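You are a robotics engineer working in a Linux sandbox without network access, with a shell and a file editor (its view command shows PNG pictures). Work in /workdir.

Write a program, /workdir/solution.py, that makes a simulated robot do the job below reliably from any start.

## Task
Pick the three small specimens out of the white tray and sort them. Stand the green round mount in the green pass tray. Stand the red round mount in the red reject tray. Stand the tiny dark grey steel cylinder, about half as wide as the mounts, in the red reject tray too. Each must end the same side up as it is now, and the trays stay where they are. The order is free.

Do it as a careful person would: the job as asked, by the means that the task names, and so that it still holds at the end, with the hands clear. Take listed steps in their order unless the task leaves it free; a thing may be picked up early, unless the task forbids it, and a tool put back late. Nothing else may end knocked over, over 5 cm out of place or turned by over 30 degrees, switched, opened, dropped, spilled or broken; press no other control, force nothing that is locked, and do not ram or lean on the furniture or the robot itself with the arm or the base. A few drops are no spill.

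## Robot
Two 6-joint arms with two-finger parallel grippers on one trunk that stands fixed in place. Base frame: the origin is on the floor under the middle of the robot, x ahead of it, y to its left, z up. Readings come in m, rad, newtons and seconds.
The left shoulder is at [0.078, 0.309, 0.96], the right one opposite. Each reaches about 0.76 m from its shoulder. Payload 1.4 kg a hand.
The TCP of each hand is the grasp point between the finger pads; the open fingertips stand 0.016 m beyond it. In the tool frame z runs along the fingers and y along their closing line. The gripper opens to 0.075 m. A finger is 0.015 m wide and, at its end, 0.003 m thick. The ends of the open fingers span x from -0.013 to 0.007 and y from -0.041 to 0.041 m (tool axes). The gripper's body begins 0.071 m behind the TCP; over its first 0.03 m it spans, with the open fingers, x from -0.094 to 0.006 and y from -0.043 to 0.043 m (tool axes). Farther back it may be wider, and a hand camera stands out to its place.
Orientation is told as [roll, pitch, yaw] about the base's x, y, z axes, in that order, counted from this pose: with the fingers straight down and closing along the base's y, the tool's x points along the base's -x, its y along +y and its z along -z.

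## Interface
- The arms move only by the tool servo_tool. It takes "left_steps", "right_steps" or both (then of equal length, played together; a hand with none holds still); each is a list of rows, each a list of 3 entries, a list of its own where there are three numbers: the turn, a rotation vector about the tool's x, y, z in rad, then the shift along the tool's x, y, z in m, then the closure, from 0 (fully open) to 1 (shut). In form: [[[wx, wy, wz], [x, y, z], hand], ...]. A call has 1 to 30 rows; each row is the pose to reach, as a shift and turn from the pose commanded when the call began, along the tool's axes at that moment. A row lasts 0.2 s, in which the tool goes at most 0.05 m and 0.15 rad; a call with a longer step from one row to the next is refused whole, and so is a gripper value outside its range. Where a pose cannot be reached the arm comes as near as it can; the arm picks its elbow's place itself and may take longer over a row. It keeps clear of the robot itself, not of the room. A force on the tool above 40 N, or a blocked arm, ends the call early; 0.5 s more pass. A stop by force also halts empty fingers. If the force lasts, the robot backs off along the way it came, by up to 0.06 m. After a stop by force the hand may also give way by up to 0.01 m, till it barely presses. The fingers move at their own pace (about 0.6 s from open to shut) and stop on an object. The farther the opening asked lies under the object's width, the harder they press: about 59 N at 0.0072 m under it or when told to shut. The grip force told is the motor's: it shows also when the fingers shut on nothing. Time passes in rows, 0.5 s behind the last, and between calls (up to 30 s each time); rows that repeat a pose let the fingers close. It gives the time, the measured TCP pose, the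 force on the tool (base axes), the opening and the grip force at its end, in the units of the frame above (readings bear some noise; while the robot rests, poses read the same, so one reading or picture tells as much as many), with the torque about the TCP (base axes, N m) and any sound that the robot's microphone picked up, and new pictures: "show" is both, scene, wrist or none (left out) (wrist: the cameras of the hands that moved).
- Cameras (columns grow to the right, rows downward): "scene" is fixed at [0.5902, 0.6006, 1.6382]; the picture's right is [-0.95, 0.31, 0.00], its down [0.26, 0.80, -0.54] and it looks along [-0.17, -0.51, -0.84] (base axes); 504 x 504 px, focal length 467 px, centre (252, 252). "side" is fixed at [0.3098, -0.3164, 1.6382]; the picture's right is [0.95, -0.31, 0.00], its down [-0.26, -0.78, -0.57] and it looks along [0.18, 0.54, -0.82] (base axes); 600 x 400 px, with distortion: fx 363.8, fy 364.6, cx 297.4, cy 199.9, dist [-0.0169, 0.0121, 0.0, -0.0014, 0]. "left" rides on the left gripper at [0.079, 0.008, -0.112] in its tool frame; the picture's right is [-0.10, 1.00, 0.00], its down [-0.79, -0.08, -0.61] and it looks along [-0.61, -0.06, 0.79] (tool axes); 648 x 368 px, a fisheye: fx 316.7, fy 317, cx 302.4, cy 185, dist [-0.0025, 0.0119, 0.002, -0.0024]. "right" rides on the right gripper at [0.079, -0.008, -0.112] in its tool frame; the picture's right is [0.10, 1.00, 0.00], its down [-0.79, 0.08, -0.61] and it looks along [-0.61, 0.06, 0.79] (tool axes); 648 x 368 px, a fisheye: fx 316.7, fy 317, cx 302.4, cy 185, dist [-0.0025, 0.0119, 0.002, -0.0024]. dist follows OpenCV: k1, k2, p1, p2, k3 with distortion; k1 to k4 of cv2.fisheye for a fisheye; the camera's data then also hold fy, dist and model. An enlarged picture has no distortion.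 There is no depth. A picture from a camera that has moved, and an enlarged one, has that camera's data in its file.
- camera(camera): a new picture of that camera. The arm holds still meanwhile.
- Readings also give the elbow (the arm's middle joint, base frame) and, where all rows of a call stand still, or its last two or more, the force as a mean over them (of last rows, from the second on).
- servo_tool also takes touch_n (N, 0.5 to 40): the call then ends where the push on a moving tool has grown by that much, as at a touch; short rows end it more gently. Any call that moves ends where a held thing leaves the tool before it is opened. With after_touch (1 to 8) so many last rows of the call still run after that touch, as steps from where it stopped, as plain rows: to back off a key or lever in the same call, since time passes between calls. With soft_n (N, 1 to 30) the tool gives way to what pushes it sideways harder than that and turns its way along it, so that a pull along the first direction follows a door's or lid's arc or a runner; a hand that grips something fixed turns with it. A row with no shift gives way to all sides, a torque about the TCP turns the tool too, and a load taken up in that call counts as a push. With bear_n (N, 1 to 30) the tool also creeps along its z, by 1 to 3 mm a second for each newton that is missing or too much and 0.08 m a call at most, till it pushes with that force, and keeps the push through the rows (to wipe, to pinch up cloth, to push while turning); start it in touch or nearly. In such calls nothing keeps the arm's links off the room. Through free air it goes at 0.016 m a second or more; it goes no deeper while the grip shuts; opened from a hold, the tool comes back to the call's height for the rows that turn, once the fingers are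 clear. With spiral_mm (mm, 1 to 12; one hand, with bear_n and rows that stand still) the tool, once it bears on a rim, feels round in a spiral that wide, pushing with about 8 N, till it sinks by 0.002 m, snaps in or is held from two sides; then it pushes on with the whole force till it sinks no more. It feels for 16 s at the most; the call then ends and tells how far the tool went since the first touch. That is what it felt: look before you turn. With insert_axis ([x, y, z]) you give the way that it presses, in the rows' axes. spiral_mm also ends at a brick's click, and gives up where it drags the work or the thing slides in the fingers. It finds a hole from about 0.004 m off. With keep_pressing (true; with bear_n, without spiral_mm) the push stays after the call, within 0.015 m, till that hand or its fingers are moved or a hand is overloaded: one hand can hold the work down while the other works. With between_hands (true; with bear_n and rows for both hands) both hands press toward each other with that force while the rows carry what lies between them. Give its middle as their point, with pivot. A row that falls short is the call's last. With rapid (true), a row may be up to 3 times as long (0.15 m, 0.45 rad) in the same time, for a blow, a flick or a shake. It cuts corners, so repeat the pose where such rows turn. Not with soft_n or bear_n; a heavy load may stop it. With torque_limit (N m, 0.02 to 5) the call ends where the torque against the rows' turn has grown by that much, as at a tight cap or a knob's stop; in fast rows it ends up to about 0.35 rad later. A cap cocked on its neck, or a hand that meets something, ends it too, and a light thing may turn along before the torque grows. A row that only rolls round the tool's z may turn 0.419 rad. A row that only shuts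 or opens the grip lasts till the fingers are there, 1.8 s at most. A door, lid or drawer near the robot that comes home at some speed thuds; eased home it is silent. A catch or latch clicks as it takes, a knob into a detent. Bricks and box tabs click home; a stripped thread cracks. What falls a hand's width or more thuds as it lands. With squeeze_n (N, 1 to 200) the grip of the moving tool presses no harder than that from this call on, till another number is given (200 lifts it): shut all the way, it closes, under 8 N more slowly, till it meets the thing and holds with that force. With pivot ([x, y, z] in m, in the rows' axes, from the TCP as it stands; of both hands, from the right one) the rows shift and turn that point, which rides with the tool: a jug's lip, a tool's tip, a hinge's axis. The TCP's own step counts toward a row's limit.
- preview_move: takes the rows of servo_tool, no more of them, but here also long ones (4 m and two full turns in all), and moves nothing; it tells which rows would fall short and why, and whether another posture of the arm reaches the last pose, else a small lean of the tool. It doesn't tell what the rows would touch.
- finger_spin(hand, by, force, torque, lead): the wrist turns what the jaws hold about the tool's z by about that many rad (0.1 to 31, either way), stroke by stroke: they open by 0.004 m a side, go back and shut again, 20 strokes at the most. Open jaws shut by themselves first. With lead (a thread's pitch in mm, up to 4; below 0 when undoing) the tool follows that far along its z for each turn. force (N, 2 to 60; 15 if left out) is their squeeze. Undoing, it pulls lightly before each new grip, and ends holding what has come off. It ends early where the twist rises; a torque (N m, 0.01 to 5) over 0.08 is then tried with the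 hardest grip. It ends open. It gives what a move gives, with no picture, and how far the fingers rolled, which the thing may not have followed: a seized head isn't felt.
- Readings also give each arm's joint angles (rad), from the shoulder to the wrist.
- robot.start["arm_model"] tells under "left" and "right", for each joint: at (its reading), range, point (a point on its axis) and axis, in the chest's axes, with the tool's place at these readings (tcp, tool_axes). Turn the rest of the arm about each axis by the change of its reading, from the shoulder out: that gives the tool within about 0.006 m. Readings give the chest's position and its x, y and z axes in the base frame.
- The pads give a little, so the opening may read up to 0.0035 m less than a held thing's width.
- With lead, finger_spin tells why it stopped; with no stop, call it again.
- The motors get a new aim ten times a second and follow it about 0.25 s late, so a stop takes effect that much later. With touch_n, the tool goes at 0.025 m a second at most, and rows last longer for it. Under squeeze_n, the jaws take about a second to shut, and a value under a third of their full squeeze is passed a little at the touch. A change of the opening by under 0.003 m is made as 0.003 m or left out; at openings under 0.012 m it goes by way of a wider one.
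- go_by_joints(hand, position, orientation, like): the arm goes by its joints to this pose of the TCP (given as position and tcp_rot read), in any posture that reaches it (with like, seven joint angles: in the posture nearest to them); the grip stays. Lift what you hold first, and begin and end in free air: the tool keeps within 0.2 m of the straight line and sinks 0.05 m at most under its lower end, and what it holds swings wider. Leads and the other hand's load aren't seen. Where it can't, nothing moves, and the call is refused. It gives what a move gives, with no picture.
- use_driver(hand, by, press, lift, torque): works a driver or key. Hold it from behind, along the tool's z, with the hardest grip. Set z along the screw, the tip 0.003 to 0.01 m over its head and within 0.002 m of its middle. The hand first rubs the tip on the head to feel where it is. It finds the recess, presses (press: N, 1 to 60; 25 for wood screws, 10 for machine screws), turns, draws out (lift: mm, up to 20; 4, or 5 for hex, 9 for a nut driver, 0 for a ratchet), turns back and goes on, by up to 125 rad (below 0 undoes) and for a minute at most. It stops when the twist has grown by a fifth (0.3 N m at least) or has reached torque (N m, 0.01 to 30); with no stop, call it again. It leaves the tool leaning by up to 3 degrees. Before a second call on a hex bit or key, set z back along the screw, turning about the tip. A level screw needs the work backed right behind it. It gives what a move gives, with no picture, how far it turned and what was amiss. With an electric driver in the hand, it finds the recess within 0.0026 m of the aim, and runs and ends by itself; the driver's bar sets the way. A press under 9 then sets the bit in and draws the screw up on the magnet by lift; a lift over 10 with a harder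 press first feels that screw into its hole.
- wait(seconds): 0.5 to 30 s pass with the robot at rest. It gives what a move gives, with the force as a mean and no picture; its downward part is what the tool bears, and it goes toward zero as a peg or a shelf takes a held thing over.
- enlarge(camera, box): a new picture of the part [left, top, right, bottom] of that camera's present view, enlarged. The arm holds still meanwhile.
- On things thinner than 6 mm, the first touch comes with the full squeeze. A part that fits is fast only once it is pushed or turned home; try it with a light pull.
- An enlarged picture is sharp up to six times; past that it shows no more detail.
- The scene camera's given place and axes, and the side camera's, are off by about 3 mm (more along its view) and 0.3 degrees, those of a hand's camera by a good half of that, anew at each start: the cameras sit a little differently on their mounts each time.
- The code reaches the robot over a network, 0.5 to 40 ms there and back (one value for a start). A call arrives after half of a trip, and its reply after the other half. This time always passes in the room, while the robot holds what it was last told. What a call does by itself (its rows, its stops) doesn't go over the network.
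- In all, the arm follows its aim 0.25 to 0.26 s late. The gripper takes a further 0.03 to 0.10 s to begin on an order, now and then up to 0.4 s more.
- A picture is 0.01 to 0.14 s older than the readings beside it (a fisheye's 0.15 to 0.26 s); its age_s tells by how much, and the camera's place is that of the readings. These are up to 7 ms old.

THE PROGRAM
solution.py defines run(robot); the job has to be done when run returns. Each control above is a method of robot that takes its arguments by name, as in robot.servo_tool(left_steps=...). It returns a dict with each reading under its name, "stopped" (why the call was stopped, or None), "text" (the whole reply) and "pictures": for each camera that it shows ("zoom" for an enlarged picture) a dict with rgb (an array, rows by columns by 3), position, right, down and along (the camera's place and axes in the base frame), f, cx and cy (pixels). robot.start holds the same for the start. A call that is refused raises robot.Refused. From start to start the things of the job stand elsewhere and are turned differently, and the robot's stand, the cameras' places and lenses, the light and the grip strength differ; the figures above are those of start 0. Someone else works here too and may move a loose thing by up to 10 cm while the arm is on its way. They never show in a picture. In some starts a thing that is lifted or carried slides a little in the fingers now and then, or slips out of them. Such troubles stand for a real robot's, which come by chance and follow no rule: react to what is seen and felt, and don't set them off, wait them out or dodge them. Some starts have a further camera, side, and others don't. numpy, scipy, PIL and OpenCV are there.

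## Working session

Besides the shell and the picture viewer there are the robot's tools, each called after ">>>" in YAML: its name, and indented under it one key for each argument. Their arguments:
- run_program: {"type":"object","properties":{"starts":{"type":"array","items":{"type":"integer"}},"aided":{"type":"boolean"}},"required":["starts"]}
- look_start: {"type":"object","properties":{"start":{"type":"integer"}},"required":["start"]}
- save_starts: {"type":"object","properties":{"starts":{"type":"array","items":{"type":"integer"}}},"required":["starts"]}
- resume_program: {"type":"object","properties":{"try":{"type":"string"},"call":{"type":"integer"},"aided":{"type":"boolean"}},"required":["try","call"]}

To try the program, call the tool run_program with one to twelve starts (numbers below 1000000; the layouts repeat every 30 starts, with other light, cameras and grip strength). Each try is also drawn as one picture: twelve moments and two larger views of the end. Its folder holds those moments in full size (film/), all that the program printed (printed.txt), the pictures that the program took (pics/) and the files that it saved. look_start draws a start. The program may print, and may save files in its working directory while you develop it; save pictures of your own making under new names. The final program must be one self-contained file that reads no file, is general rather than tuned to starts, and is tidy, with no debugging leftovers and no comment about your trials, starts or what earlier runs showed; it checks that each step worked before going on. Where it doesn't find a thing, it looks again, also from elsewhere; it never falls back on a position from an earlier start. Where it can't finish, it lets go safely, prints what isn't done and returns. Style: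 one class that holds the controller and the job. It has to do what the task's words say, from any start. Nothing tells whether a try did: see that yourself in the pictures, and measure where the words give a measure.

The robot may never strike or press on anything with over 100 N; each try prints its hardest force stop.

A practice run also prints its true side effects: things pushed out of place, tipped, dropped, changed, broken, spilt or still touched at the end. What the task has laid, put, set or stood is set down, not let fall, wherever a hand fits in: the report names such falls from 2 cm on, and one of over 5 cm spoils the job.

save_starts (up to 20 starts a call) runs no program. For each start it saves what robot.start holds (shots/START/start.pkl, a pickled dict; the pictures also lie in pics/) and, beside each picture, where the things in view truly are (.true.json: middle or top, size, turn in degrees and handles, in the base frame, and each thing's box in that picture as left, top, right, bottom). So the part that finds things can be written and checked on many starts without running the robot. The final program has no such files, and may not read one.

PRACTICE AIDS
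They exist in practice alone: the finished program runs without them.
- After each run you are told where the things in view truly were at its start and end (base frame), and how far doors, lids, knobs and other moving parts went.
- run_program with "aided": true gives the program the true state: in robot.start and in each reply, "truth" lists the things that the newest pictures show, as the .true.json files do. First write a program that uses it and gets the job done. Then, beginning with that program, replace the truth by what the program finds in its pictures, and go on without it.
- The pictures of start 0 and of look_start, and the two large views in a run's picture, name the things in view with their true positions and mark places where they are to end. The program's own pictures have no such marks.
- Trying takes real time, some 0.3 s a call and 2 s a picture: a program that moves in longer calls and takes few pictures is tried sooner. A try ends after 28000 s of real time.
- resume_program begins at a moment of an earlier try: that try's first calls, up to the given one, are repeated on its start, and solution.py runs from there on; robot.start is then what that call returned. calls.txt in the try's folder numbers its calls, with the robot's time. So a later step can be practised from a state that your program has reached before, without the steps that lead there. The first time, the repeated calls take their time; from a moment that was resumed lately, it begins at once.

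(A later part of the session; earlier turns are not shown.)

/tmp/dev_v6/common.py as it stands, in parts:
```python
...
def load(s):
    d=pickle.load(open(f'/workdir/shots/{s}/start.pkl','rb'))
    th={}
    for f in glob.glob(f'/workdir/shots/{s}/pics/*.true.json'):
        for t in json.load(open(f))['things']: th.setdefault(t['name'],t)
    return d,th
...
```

>>> run_program:
  starts: [3020,3051,3082,3113,3144,3175,3206,3237,3268,3299]

```text
start 3020: the program ran to its end; ended at 137 s after 114 calls; force stops 0; side effects: none; picture: runs/028_start3020/film.png
truly, at the start (base frame, m): etched resin mount middle [0.473, 0.388, 0.814], turned -61.0 degrees; green pass tray middle [0.489, -0.136, 0.811], turned 40.0 degrees; polished resin mount middle [0.527, 0.336, 0.814], turned -101.0 degrees; red reject tray middle [0.481, 0.151, 0.811], turned 106.0 degrees; bolt section middle [0.48, 0.286, 0.809], turned 180.0 degrees; spectrometer power switch middle [0.565, -0.07, 0.885], turned to 0.0 degrees (shut 0.0, open 70.0); spectrometer spark button middle [0.573, 0.15, 0.89], slid to -0.0 (shut 0.0, open 0.003); spectrometer setting sample middle [0.52, 0.656, 0.807], turned -100.0 degrees; white mount tray middle [0.5, 0.336, 0.807], turned -90.0 degrees
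truly, at the end (base frame, m): etched resin mount middle [0.476, -0.143, 0.814], turned -46.0 degrees; green pass tray middle [0.489, -0.136, 0.811], turned 40.0 degrees; polished resin mount middle [0.482, 0.116, 0.814], turned -101.0 degrees; red reject tray middle [0.481, 0.151, 0.811], turned 106.0 degrees; bolt section middle [0.473, 0.166, 0.809], turned -180.0 degrees; white mount tray middle [0.5, 0.336, 0.807], turned -90.0 degrees; steel test disc middle [0.493, -0.638, 0.811], turned -93.0 degrees; spectrometer setting sample middle [0.52, 0.656, 0.807], turned -100.0 degrees; steel test disc middle [0.547, -0.638, 0.811], turned -106.0 degrees; steel test disc middle [0.493, -0.7, 0.811], turned -109.0 degrees; micro tester start button middle [0.653, -0.43, 0.865], slid to -0.0 (shut 0.0, open 0.003); micro tester power switch middle [0.645, -0.52, 0.858], turned to 0.0 degrees (shut 0.0, open 70.0); blue disc tray middle [0.52, -0.7, 0.807], turned -90.0 degrees; steel test disc middle [0.547, -0.7, 0.811], turned -110.0 degrees; steel test disc middle [0.493, -0.762, 0.811], turned -90.0 degrees; spectrometer spark button middle [0.573, 0.15, 0.89], slid to -0.0 (shut 0.0, open 0.003)
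truly, parts that move: spectrometer power switch turns from 0 (shut) to 70 (open) degrees: 0 at the start, 0 to 0 on the way, 0 at the end; spectrometer spark button slides from 0 (shut) to 3 (open) mm: -0 at the start, -0 to -0 on the way, -0 at the end; micro tester start button slides from 0 (shut) to 3 (open) mm: -0 at the start, -0 to -0 on the way, -0 at the end; micro tester power switch turns from 0 (shut) to 70 (open) degrees: 0 at the start, 0 to 0 on the way, 0 at the end; third hardness bench drawer slides from 0 (shut) to 380 (open) mm: 0 at the start, 0 to 0 on the way, 0 at the end; second hardness bench drawer slides from 0 (shut) to 380 (open) mm: 0 at the start, 0 to 0 on the way, 0 at the end; microscope picture button slides from 0 (shut) to 3 (open) mm: -0 at the start, -0 to -0 on the way, -0 at the end; spark stand clamp lever turns from -4 (shut) to 100 (open) degrees: 100 at the start, 100 to 100 on the way, 100 at the end

start 3051: the program ran to its end; ended at 142 s after 117 calls; force stops 0; side effects: none; picture: runs/028_start3051/film.png
truly, at the start (base frame, m): etched resin mount middle [0.473, 0.397, 0.814], turned -61.0 degrees; green pass tray middle [0.502, -0.1, 0.811], turned 3.0 degrees; polished resin mount middle [0.527, 0.345, 0.814], turned -101.0 degrees; red reject tray middle [0.524, 0.126, 0.811], turned -91.0 degrees; bolt section middle [0.48, 0.295, 0.809], turned 180.0 degrees; spectrometer power switch middle [0.565, -0.07, 0.885], turned to 0.0 degrees (shut 0.0, open 70.0); spectrometer spark button middle [0.573, 0.15, 0.89], slid to -0.0 (shut 0.0, open 0.003); spectrometer setting sample middle [0.52, 0.665, 0.807], turned -100.0 degrees; white mount tray middle [0.5, 0.345, 0.807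], turned -90.0 degrees
truly, at the end (base frame, m): etched resin mount middle [0.492, -0.092, 0.814], turned -46.0 degrees; green pass tray middle [0.502, -0.1, 0.811], turned 3.0 degrees; polished resin mount middle [0.527, 0.094, 0.814], turned -102.0 degrees; red reject tray middle [0.524, 0.126, 0.811], turned -91.0 degrees; bolt section middle [0.53, 0.143, 0.809], turned 180.0 degrees; white mount tray middle [0.5, 0.345, 0.807], turned -90.0 degrees; steel test disc middle [0.493, -0.638, 0.811], turned -93.0 degrees; steel test disc middle [0.547, -0.638, 0.811], turned -106.0 degrees; spectrometer setting sample middle [0.52, 0.665, 0.807], turned -100.0 degrees; steel test disc middle [0.493, -0.7, 0.811], turned -109.0 degrees; blue disc tray middle [0.52, -0.7, 0.807], turned -90.0 degrees; micro tester start button middle [0.653, -0.43, 0.865], slid to -0.0 (shut 0.0, open 0.003); micro tester power switch middle [0.645, -0.52, 0.858], turned to 0.0 degrees (shut 0.0, open 70.0); steel test disc middle [0.547, -0.7, 0.811], turned -110.0 degrees; steel test disc middle [0.493, -0.762, 0.811], turned -90.0 degrees; spectrometer spark button middle [0.573, 0.15, 0.89], slid to -0.0 (shut 0.0, open 0.003)
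truly, parts that move: spectrometer power switch turns from 0 (shut) to 70 (open) degrees: 0 at the start, 0 to 0 on the way, 0 at the end; spectrometer spark button slides from 0 (shut) to 3 (open) mm: -0 at the start, -0 to -0 on the way, -0 at the end; micro tester start button slides from 0 (shut) to 3 (open) mm: -0 at the start, -0 to -0 on the way, -0 at the end; micro tester power switch turns from 0 (shut) to 70 (open) degrees: 0 at the start, 0 to 0 on the way, 0 at the end; second hardness bench drawer slides from 0 (shut) to 380 (open) mm: 0 at the start, 0 to 0 on the way, 0 at the end; microscope picture button slides from 0 (shut) to 3 (open) mm: -0 at the start, -0 to -0 on the way, -0 at the end; microscope focus dial turns from 0 (shut) to 240 (open) degrees: 0 at the start, 0 to 0 on the way, 0 at the end; third hardness bench drawer slides from 0 (shut) to 380 (open) mm: 0 at the start, 0 to 0 on the way, 0 at the end

start 3082: the program ran to its end; ended at 139 s after 122 calls; force stops 0; side effects: none; picture: runs/028_start3082/film.png
truly, at the start (base frame, m): etched resin mount middle [0.473, 0.055, 0.814], turned -61.0 degrees; green pass tray middle [0.481, -0.401, 0.811], turned 76.0 degrees; polished resin mount middle [0.527, 0.003, 0.814], turned -101.0 degrees; red reject tray middle [0.478, -0.203, 0.811], turned -105.0 degrees; bolt section middle [0.48, -0.047, 0.809], turned 180.0 degrees; spectrometer setting sample middle [0.52, 0.323, 0.807], turned -100.0 degrees; spectrometer power switch middle [0.565, -0.07, 0.885], turned to 0.0 degrees (shut 0.0, open 70.0); white mount tray middle [0.5, 0.003, 0.807], turned -90.0 degrees; spectrometer spark button middle [0.573, 0.15, 0.89], slid to -0.0 (shut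 0.0, open 0.003); micro tester start button middle [0.653, -0.43, 0.865], slid to -0.0 (shut 0.0, open 0.003); third hardness bench drawer middle [0.59, -0.36, 0.665], slid to 0.0 (shut 0.0, open 0.38)
truly, at the end (base frame, m): etched resin mount middle [0.486, -0.403, 0.814], turned -122.0 degrees; green pass tray middle [0.481, -0.401, 0.811], turned 76.0 degrees; polished resin mount middle [0.482, -0.172, 0.814], turned -102.0 degrees; red reject tray middle [0.478, -0.203, 0.811], turned -105.0 degrees; bolt section middle [0.472, -0.223, 0.809], turned 180.0 degrees; spectrometer setting sample middle [0.52, 0.323, 0.807], turned -100.0 degrees; steel test disc middle [0.493, -0.638, 0.811], turned -93.0 degrees; steel test disc middle [0.547, -0.638, 0.811], turned -106.0 degrees; steel test disc middle [0.493, -0.7, 0.811], turned -109.0 degrees; micro tester start button middle [0.653, -0.43, 0.865], slid to -0.0 (shut 0.0, open 0.003); micro tester power switch middle [0.645, -0.52, 0.858], turned to 0.0 degrees (shut 0.0, open 70.0); blue disc tray middle [0.52, -0.7, 0.807], turned -90.0 degrees; steel test disc middle [0.547, -0.7, 0.811], turned -110.0 degrees; steel test disc middle [0.493, -0.762, 0.811], turned -90.0 degrees; spectrometer spark button middle [0.573, 0.15, 0.89], slid to -0.0 (shut 0.0, open 0.003)
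truly, parts that move: spectrometer power switch turns from 0 (shut) to 70 (open) degrees: 0 at the start, 0 to 0 on the way, 0 at the end; spectrometer spark button slides from 0 (shut) to 3 (open) mm: -0 at the start, -0 to -0 on the way, -0 at the end; micro tester start button slides from 0 (shut) to 3 (open) mm: -0 at the start, -0 to -0 on the way, -0 at the end; third hardness bench drawer slides from 0 (shut) to 380 (open) mm: 0 at the start, 0 to 0 on the way, 0 at the end; micro tester power switch turns from 0 (shut) to 70 (open) degrees: 0 at the start, 0 to 0 on the way, 0 at the end; second hardness bench drawer slides from 0 (shut) to 380 (open) mm: 0 at the start, 0 to 0 on the way, 0 at the end; diamond plunger slides from 0 (shut) to 35 (open) mm: 0 at the start, 0 to 0 on the way, 0 at the end

start 3113: the program ran to its end; ended at 144 s after 117 calls; force stops 0; side effects: none; picture: runs/028_start3113/film.png
truly, at the start (base frame, m): etched resin mount middle [0.423, 0.379, 0.814], turned -61.0 degrees; green pass tray middle [0.434, -0.167, 0.811], turned 157.0 degrees; polished resin mount middle [0.477, 0.327, 0.814], turned -101.0 degrees; red reject tray middle [0.445, 0.05, 0.811], turned 103.0 degrees; bolt section middle [0.43, 0.277, 0.809], turned 180.0 degrees; spectrometer power switch middle [0.515, -0.02, 0.885], turned to 0.0 degrees (shut 0.0, open 70.0); spectrometer spark button middle [0.523, 0.2, 0.89], slid to -0.0 (shut 0.0, open 0.003); spectrometer setting sample middle [0.47, 0.647, 0.807], turned -100.0 degrees; white mount tray middle [0.45, 0.327, 0.807], turned -90.0 degrees
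truly, at the end (base frame, m): etched resin mount middle [0.412, -0.162, 0.814], turned -47.0 degrees; green pass tray middle [0.434, -0.167, 0.811], turned 157.0 degrees; polished resin mount middle [0.446, 0.015, 0.814], turned -102.0 degrees; red reject tray middle [0.445, 0.05, 0.811], turned 103.0 degrees; bolt section middle [0.439, 0.066, 0.809], turned 179.0 degrees; white mount tray middle [0.45, 0.327, 0.807], turned -90.0 degrees; steel test disc middle [0.443, -0.588, 0.811], turned -93.0 degrees; steel test disc middle [0.443, -0.65, 0.811], turned -109.0 degrees; steel test disc middle [0.497, -0.588, 0.811], turned -106.0 degrees; spectrometer setting sample middle [0.47, 0.647, 0.807], turned -100.0 degrees; blue disc tray middle [0.47, -0.65, 0.807], turned -90.0 degrees; steel test disc middle [0.497, -0.65, 0.811], turned -110.0 degrees; micro tester power switch middle [0.595, -0.47, 0.858], turned to 0.0 degrees (shut 0.0, open 70.0); steel test disc middle [0.443, -0.712, 0.811], turned -90.0 degrees; spectrometer spark button middle [0.523, 0.2, 0.89], slid to -0.0 (shut 0.0, open 0.003); micro tester start button middle [0.603, -0.38, 0.865], slid to -0.0 (shut 0.0, open 0.003)
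truly, parts that move: spectrometer power switch turns from 0 (shut) to 70 (open) degrees: 0 at the start, 0 to 0 on the way, 0 at the end; spectrometer spark button slides from 0 (shut) to 3 (open) mm: -0 at the start, -0 to -0 on the way, -0 at the end; second hardness bench drawer slides from 0 (shut) to 380 (open) mm: 0 at the start, 0 to 0 on the way, 0 at the end; micro tester power switch turns from 0 (shut) to 70 (open) degrees: 0 at the start, 0 to 0 on the way, 0 at the end; micro tester start button slides from 0 (shut) to 3 (open) mm: -0 at the start, -0 to -0 on the way, -0 at the end; third hardness bench drawer slides from 0 (shut) to 380 (open) mm: 0 at the start, 0 to 0 on the way, 0 at the end

start 3144: the program ran to its end; ended at 142 s after 119 calls; force stops 0; side effects: none; picture: runs/028_start3144/film.png
truly, at the start (base frame, m): etched resin mount middle [0.423, 0.422, 0.814], turned -61.0 degrees; green pass tray middle [0.459, -0.097, 0.811], turned -81.0 degrees; polished resin mount middle [0.477, 0.37, 0.814], turned -101.0 degrees; red reject tray middle [0.464, 0.124, 0.811], turned 88.0 degrees; bolt section middle [0.43, 0.32, 0.809], turned 180.0 degrees; spectrometer power switch middle [0.515, -0.02, 0.885], turned to 0.0 degrees (shut 0.0, open 70.0); spectrometer spark button middle [0.523, 0.2, 0.89], slid to -0.0 (shut 0.0, open 0.003); white mount tray middle [0.45, 0.37, 0.807], turned -90.0 degrees; spectrometer setting sample middle [0.47, 0.69, 0.807], turned -100.0 degrees
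truly, at the end (base frame, m): etched resin mount middle [0.458, -0.103, 0.814], turned -32.0 degrees; green pass tray middle [0.459, -0.097, 0.811], turned -81.0 degrees; polished resin mount middle [0.464, 0.089, 0.814], turned -102.0 degrees; red reject tray middle [0.464, 0.124, 0.811], turned 88.0 degrees; bolt section middle [0.467, 0.139, 0.809], turned 179.0 degrees; white mount tray middle [0.45, 0.37, 0.807], turned -90.0 degrees; steel test disc middle [0.443, -0.588, 0.811], turned -93.0 degrees; steel test disc middle [0.497, -0.588, 0.811], turned -106.0 degrees; steel test disc middle [0.443, -0.65, 0.811], turned -109.0 degrees; blue disc tray middle [0.47, -0.65, 0.807], turned -90.0 degrees; micro tester power switch middle [0.595, -0.47, 0.858], turned to 0.0 degrees (shut 0.0, open 70.0); steel test disc middle [0.497, -0.65, 0.811], turned -110.0 degrees; micro tester start button middle [0.603, -0.38, 0.865], slid to -0.0 (shut 0.0, open 0.003); spectrometer setting sample middle [0.47, 0.69, 0.807], turned -100.0 degrees; steel test disc middle [0.443, -0.712, 0.811], turned -90.0 degrees; spectrometer spark button middle [0.523, 0.2, 0.89], slid to -0.0 (shut 0.0, open 0.003)
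truly, parts that move: spectrometer power switch turns from 0 (shut) to 70 (open) degrees: 0 at the start, 0 to 0 on the way, 0 at the end; spectrometer spark button slides from 0 (shut) to 3 (open) mm: -0 at the start, -0 to -0 on the way, -0 at the end; second hardness bench drawer slides from 0 (shut) to 380 (open) mm: 0 at the start, 0 to 0 on the way, 0 at the end; micro tester power switch turns from 0 (shut) to 70 (open) degrees: 0 at the start, 0 to 0 on the way, 0 at the end; micro tester start button slides from 0 (shut) to 3 (open) mm: -0 at the start, -0 to -0 on the way, -0 at the end; third hardness bench drawer slides from 0 (shut) to 380 (open) mm: 0 at the start, 0 to 0 on the way, 0 at the end

start 3175: the program ran to its end; ended at 153 s after 135 calls; force stops 0; side effects: none; picture: runs/028_start3175/film.png
truly, at the start (base frame, m): etched resin mount middle [0.523, 0.018, 0.814], turned -61.0 degrees; green pass tray middle [0.536, -0.54, 0.811], turned -9.0 degrees; polished resin mount middle [0.577, -0.034, 0.814], turned -101.0 degrees; red reject tray middle [0.576, -0.275, 0.811], turned -18.0 degrees; bolt section middle [0.53, -0.084, 0.809], turned 180.0 degrees; spectrometer setting sample middle [0.57, 0.286, 0.807], turned -100.0 degrees; spectrometer power switch middle [0.615, -0.12, 0.885], turned to 0.0 degrees (shut 0.0, open 70.0); white mount tray middle [0.55, -0.034, 0.807], turned -90.0 degrees; spectrometer spark button middle [0.623, 0.1, 0.89], slid to -0.0 (shut 0.0, open 0.003)
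truly, at the end (base frame, m): etched resin mount middle [0.541, -0.54, 0.814], turned -121.0 degrees; green pass tray middle [0.536, -0.54, 0.811], turned -9.0 degrees; polished resin mount middle [0.6, -0.286, 0.814], turned -101.0 degrees; red reject tray middle [0.576, -0.275, 0.811], turned -18.0 degrees; bolt section middle [0.549, -0.268, 0.809], turned 180.0 degrees; spectrometer setting sample middle [0.57, 0.286, 0.807], turned -100.0 degrees; steel test disc middle [0.543, -0.688, 0.811], turned -93.0 degrees; steel test disc middle [0.597, -0.688, 0.811], turned -106.0 degrees; steel test disc middle [0.543, -0.75, 0.811], turned -109.0 degrees
truly, parts that move: spectrometer power switch turns from 0 (shut) to 70 (open) degrees: 0 at the start, 0 to 0 on the way, 0 at the end; spectrometer spark button slides from 0 (shut) to 3 (open) mm: -0 at the start, -0 to -0 on the way, -0 at the end; second hardness bench drawer slides from 0 (shut) to 380 (open) mm: 0 at the start, 0 to 0 on the way, 0 at the end; third hardness bench drawer slides from 0 (shut) to 380 (open) mm: 0 at the start, 0 to 0 on the way, 0 at the end; micro tester start button slides from 0 (shut) to 3 (open) mm: -0 at the start, -0 to -0 on the way, -0 at the end; micro tester power switch turns from 0 (shut) to 70 (open) degrees: 0 at the start, 0 to 0 on the way, 0 at the end; diamond plunger slides from 0 (shut) to 35 (open) mm: 0 at the start, 0 to 0 on the way, 0 at the end; micro tester turret lever turns from 0 (shut) to 60 (open) degrees: 0 at the start, 0 to 0 on the way, 0 at the end

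start 3206: the program ran to its end; ended at 142 s after 115 calls; force stops 0; side effects: none; picture: runs/028_start3206/film.png
truly, at the start (base frame, m): etched resin mount middle [0.423, 0.316, 0.814], turned -61.0 degrees; green pass tray middle [0.468, -0.211, 0.811], turned 4.0 degrees; polished resin mount middle [0.477, 0.264, 0.814], turned -101.0 degrees; red reject tray middle [0.426, 0.079, 0.811], turned 172.0 degrees; bolt section middle [0.43, 0.214, 0.809], turned 180.0 degrees; white mount tray middle [0.45, 0.264, 0.807], turned -90.0 degrees; spectrometer spark button middle [0.523, 0.15, 0.89], slid to -0.0 (shut 0.0, open 0.003); spectrometer power switch middle [0.515, -0.07, 0.885], turned to 0.0 degrees (shut 0.0, open 70.0); second hardness bench drawer middle [0.54, 0.26, 0.665], slid to 0.0 (shut 0.0, open 0.38); spectrometer setting sample middle [0.47, 0.584, 0.807], turned -100.0 degrees
truly, at the end (base frame, m): etched resin mount middle [0.447, -0.205, 0.814], turned -62.0 degrees; green pass tray middle [0.468, -0.211, 0.811], turned 4.0 degrees; polished resin mount middle [0.445, 0.074, 0.814], turned -102.0 degrees; red reject tray middle [0.426, 0.079, 0.811], turned 172.0 degrees; bolt section middle [0.397, 0.077, 0.809], turned 180.0 degrees; spectrometer setting sample middle [0.47, 0.584, 0.807], turned -100.0 degrees; steel test disc middle [0.443, -0.638, 0.811], turned -93.0 degrees; white mount tray middle [0.45, 0.264, 0.807], turned -90.0 degrees; steel test disc middle [0.497, -0.638, 0.811], turned -106.0 degrees; steel test disc middle [0.443, -0.7, 0.811], turned -109.0 degrees; micro tester start button middle [0.603, -0.43, 0.865], slid to -0.0 (shut 0.0, open 0.003); micro tester power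 switch middle [0.595, -0.52, 0.858], turned to 0.0 degrees (shut 0.0, open 70.0); blue disc tray middle [0.47, -0.7, 0.807], turned -90.0 degrees; steel test disc middle [0.497, -0.7, 0.811], turned -110.0 degrees; steel test disc middle [0.443, -0.762, 0.811], turned -90.0 degrees; spectrometer spark button middle [0.523, 0.15, 0.89], slid to -0.0 (shut 0.0, open 0.003)
truly, parts that move: spectrometer spark button slides from 0 (shut) to 3 (open) mm: -0 at the start, -0 to -0 on the way, -0 at the end; spectrometer power switch turns from 0 (shut) to 70 (open) degrees: 0 at the start, 0 to 0 on the way, 0 at the end; second hardness bench drawer slides from 0 (shut) to 380 (open) mm: 0 at the start, 0 to 0 on the way, 0 at the end; microscope picture button slides from 0 (shut) to 3 (open) mm: -0 at the start, -0 to -0 on the way, -0 at the end; micro tester start button slides from 0 (shut) to 3 (open) mm: -0 at the start, -0 to -0 on the way, -0 at the end; micro tester power switch turns from 0 (shut) to 70 (open) degrees: 0 at the start, 0 to 0 on the way, 0 at the end; third hardness bench drawer slides from 0 (shut) to 380 (open) mm: 0 at the start, 0 to 0 on the way, 0 at the end

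start 3237: the program ran to its end; ended at 139 s after 116 calls; force stops 0; side effects: none; picture: runs/028_start3237/film.png
truly, at the start (base frame, m): etched resin mount middle [0.423, 0.404, 0.814], turned -61.0 degrees; green pass tray middle [0.418, -0.044, 0.811], turned -84.0 degrees; polished resin mount middle [0.477, 0.352, 0.814], turned -101.0 degrees; red reject tray middle [0.438, 0.14, 0.811], turned 179.0 degrees; bolt section middle [0.43, 0.302, 0.809], turned 180.0 degrees; white mount tray middle [0.45, 0.352, 0.807], turned -90.0 degrees; spectrometer power switch middle [0.515, -0.02, 0.885], turned to 0.0 degrees (shut 0.0, open 70.0); spectrometer spark button middle [0.523, 0.2, 0.89], slid to -0.0 (shut 0.0, open 0.003); spectrometer setting sample middle [0.47, 0.672, 0.807], turned -100.0 degrees; second hardness bench drawer middle [0.54, 0.31, 0.665], slid to 0.0 (shut 0.0, open 0.38)
truly, at the end (base frame, m): etched resin mount middle [0.417, -0.049, 0.814], turned -17.0 degrees; green pass tray middle [0.418, -0.044, 0.811], turned -84.0 degrees; polished resin mount middle [0.459, 0.135, 0.814], turned -102.0 degrees; red reject tray middle [0.438, 0.14, 0.811], turned 179.0 degrees; bolt section middle [0.412, 0.138, 0.809], turned 180.0 degrees; white mount tray middle [0.45, 0.352, 0.807], turned -90.0 degrees; steel test disc middle [0.443, -0.588, 0.811], turned -93.0 degrees; steel test disc middle [0.497, -0.588, 0.811], turned -106.0 degrees; steel test disc middle [0.443, -0.65, 0.811], turned -109.0 degrees; blue disc tray middle [0.47, -0.65, 0.807], turned -90.0 degrees; micro tester power switch middle [0.595, -0.47, 0.858], turned to 0.0 degrees (shut 0.0, open 70.0); steel test disc middle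 [0.497, -0.65, 0.811], turned -110.0 degrees; spectrometer setting sample middle [0.47, 0.672, 0.807], turned -100.0 degrees; micro tester start button middle [0.603, -0.38, 0.865], slid to -0.0 (shut 0.0, open 0.003); steel test disc middle [0.443, -0.712, 0.811], turned -90.0 degrees; spectrometer spark button middle [0.523, 0.2, 0.89], slid to -0.0 (shut 0.0, open 0.003)
truly, parts that move: spectrometer power switch turns from 0 (shut) to 70 (open) degrees: 0 at the start, 0 to 0 on the way, 0 at the end; spectrometer spark button slides from 0 (shut) to 3 (open) mm: -0 at the start, -0 to -0 on the way, -0 at the end; second hardness bench drawer slides from 0 (shut) to 380 (open) mm: 0 at the start, 0 to 0 on the way, 0 at the end; micro tester power switch turns from 0 (shut) to 70 (open) degrees: 0 at the start, 0 to 0 on the way, 0 at the end; micro tester start button slides from 0 (shut) to 3 (open) mm: -0 at the start, -0 to -0 on the way, -0 at the end; third hardness bench drawer slides from 0 (shut) to 380 (open) mm: 0 at the start, 0 to 0 on the way, 0 at the end

start 3268: the program ran to its end; ended at 146 s after 119 calls; force stops 0; side effects: none; picture: runs/028_start3268/film.png
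truly, at the start (base frame, m): etched resin mount middle [0.423, 0.322, 0.814], turned -61.0 degrees; green pass tray middle [0.483, -0.218, 0.811], turned 97.0 degrees; polished resin mount middle [0.477, 0.27, 0.814], turned -101.0 degrees; red reject tray middle [0.471, 0.08, 0.811], turned 86.0 degrees; bolt section middle [0.43, 0.22, 0.809], turned 180.0 degrees; white mount tray middle [0.45, 0.27, 0.807], turned -90.0 degrees; spectrometer spark button middle [0.523, 0.15, 0.89], slid to -0.0 (shut 0.0, open 0.003); spectrometer power switch middle [0.515, -0.07, 0.885], turned to 0.0 degrees (shut 0.0, open 70.0); second hardness bench drawer middle [0.54, 0.26, 0.665], slid to 0.0 (shut 0.0, open 0.38); spectrometer setting sample middle [0.47, 0.59, 0.807], turned -100.0 degrees
truly, at the end (base frame, m): etched resin mount middle [0.461, -0.192, 0.814], turned -62.0 degrees; green pass tray middle [0.483, -0.218, 0.811], turned 97.0 degrees; polished resin mount middle [0.47, 0.047, 0.814], turned -102.0 degrees; red reject tray middle [0.471, 0.08, 0.811], turned 86.0 degrees; bolt section middle [0.472, 0.096, 0.809], turned 180.0 degrees; white mount tray middle [0.45, 0.27, 0.807], turned -90.0 degrees; steel test disc middle [0.443, -0.638, 0.811], turned -93.0 degrees; spectrometer setting sample middle [0.47, 0.59, 0.807], turned -100.0 degrees; steel test disc middle [0.497, -0.638, 0.811], turned -106.0 degrees; micro tester start button middle [0.603, -0.43, 0.865], slid to -0.0 (shut 0.0, open 0.003); micro tester power switch middle [0.595, -0.52, 0.858], turned to 0.0 degrees (shut 0.0, open 70.0); steel test disc middle [0.443, -0.7, 0.811], turned -109.0 degrees; blue disc tray middle [0.47, -0.7, 0.807], turned -90.0 degrees; steel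 test disc middle [0.497, -0.7, 0.811], turned -110.0 degrees; spectrometer spark button middle [0.523, 0.15, 0.89], slid to -0.0 (shut 0.0, open 0.003); steel test disc middle [0.443, -0.762, 0.811], turned -90.0 degrees
truly, parts that move: spectrometer spark button slides from 0 (shut) to 3 (open) mm: -0 at the start, -0 to -0 on the way, -0 at the end; spectrometer power switch turns from 0 (shut) to 70 (open) degrees: 0 at the start, 0 to 0 on the way, 0 at the end; second hardness bench drawer slides from 0 (shut) to 380 (open) mm: 0 at the start, 0 to 0 on the way, 0 at the end; microscope picture button slides from 0 (shut) to 3 (open) mm: -0 at the start, -0 to -0 on the way, -0 at the end; micro tester start button slides from 0 (shut) to 3 (open) mm: -0 at the start, -0 to -0 on the way, -0 at the end; micro tester power switch turns from 0 (shut) to 70 (open) degrees: 0 at the start, 0 to 0 on the way, 0 at the end; third hardness bench drawer slides from 0 (shut) to 380 (open) mm: 0 at the start, 0 to 0 on the way, 0 at the end

start 3299: the program ran to its end; ended at 143 s after 116 calls; force stops 0; side effects: none; picture: runs/028_start3299/film.png
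truly, at the start (base frame, m): etched resin mount middle [0.423, 0.33, 0.814], turned -61.0 degrees; green pass tray middle [0.463, -0.211, 0.811], turned 143.0 degrees; polished resin mount middle [0.477, 0.278, 0.814], turned -101.0 degrees; red reject tray middle [0.443, 0.061, 0.811], turned -95.0 degrees; bolt section middle [0.43, 0.228, 0.809], turned 180.0 degrees; spectrometer power switch middle [0.515, -0.02, 0.885], turned to 0.0 degrees (shut 0.0, open 70.0); spectrometer setting sample middle [0.47, 0.598, 0.807], turned -100.0 degrees; spectrometer spark button middle [0.523, 0.2, 0.89], slid to -0.0 (shut 0.0, open 0.003); white mount tray middle [0.45, 0.278, 0.807], turned -90.0 degrees
truly, at the end (base frame, m): etched resin mount middle [0.443, -0.194, 0.814], turned -104.0 degrees; green pass tray middle [0.463, -0.211, 0.811], turned 143.0 degrees; polished resin mount middle [0.442, 0.028, 0.814], turned -102.0 degrees; red reject tray middle [0.443, 0.061, 0.811], turned -95.0 degrees; bolt section middle [0.446, 0.077, 0.809], turned -180.0 degrees; steel test disc middle [0.443, -0.588, 0.811], turned -93.0 degrees; white mount tray middle [0.45, 0.278, 0.807], turned -90.0 degrees; spectrometer setting sample middle [0.47, 0.598, 0.807], turned -100.0 degrees; steel test disc middle [0.443, -0.65, 0.811], turned -109.0 degrees; steel test disc middle [0.497, -0.588, 0.811], turned -106.0 degrees; blue disc tray middle [0.47, -0.65, 0.807], turned -90.0 degrees; steel test disc middle [0.497, -0.65, 0.811], turned -110.0 degrees; micro tester power switch middle [0.595, -0.47, 0.858], turned to 0.0 degrees (shut 0.0, open 70.0); steel test disc middle [0.443, -0.712, 0.811], turned -90.0 degrees; micro tester start button middle [0.603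, -0.38, 0.865], slid to -0.0 (shut 0.0, open 0.003); spectrometer spark button middle [0.523, 0.2, 0.89], slid to -0.0 (shut 0.0, open 0.003)
truly, parts that move: spectrometer power switch turns from 0 (shut) to 70 (open) degrees: 0 at the start, 0 to 0 on the way, 0 at the end; spectrometer spark button slides from 0 (shut) to 3 (open) mm: -0 at the start, -0 to -0 on the way, -0 at the end; second hardness bench drawer slides from 0 (shut) to 380 (open) mm: 0 at the start, 0 to 0 on the way, 0 at the end; micro tester power switch turns from 0 (shut) to 70 (open) degrees: 0 at the start, 0 to 0 on the way, 0 at the end; micro tester start button slides from 0 (shut) to 3 (open) mm: -0 at the start, -0 to -0 on the way, -0 at the end; third hardness bench drawer slides from 0 (shut) to 380 (open) mm: 0 at the start, 0 to 0 on the way, 0 at the end
```

```bash
cd /workdir/dev; cat > ends.py <<'E'
import sys,glob,json,cv2,numpy as np
T=[]
for r in sorted(glob.glob('../runs/02[678]_*')):
    F=sorted(glob.glob(r+'/pics/*zoom*.png')); P=[json.load(open(f[:-4]+'.json')) for f in F]
    z=[(p.get('position') or p['camera']['position'])[2] for p in P]
    last=max(i for i,h in enumerate(z) if h<1.2); I=[cv2.imread(f) for f in F[last+1:]]; row=[]
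    for c in (1,2):
        M=[(im[...,c].astype(int)-np.delete(im,c,2).max(2)>22).astype(np.uint8) for im in I]
        k=int(np.argmax([m.sum() for m in M])); n,lab,st,_=cv2.connectedComponentsWithStats(M[k]); x,y,w,h=st[1+st[1:,4].argmax(),:4]
        row.append(cv2.resize(I[k][y:y+h,x:x+w],(130,130),interpolation=cv2.INTER_AREA))
    t=np.hstack(row); cv2.putText(t,r.split('start')[1],(2,11),0,.4,(0,255,255),1); T.append(t)
cv2.imwrite('a.png',np.vstack([np.hstack(T[i:i+6]) for i in range(0,30,6)]))
E
python3 ends.py; cd ..; md5sum solution.py runs/02[678]_*/solution.py | cut -c1-32 | sort | uniq -c; cat runs/02[678]_*/printed.txt | cut -c1-60 | sort | uniq -c
```

```text
     31 485a43b7a1700927a41c66f48a717426
      2 Trouble: the green mount is not where it was.
      1 Trouble: the left hand was stopped (stopped in row 2 (left h
      1 Trouble: the right hand was stopped (stopped in row 4 (right
      2 Trouble: the steel cylinder is not where it was.
```

View /workdir/dev/a.png

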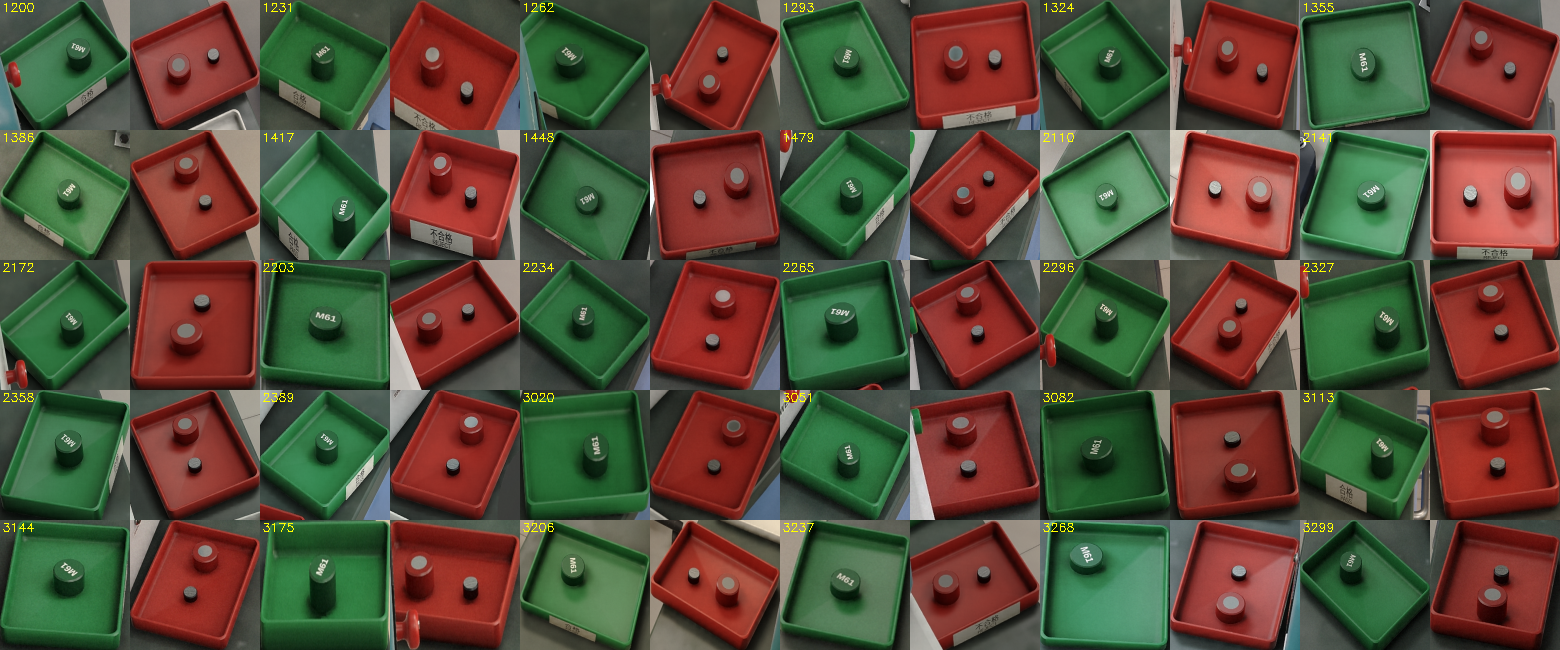

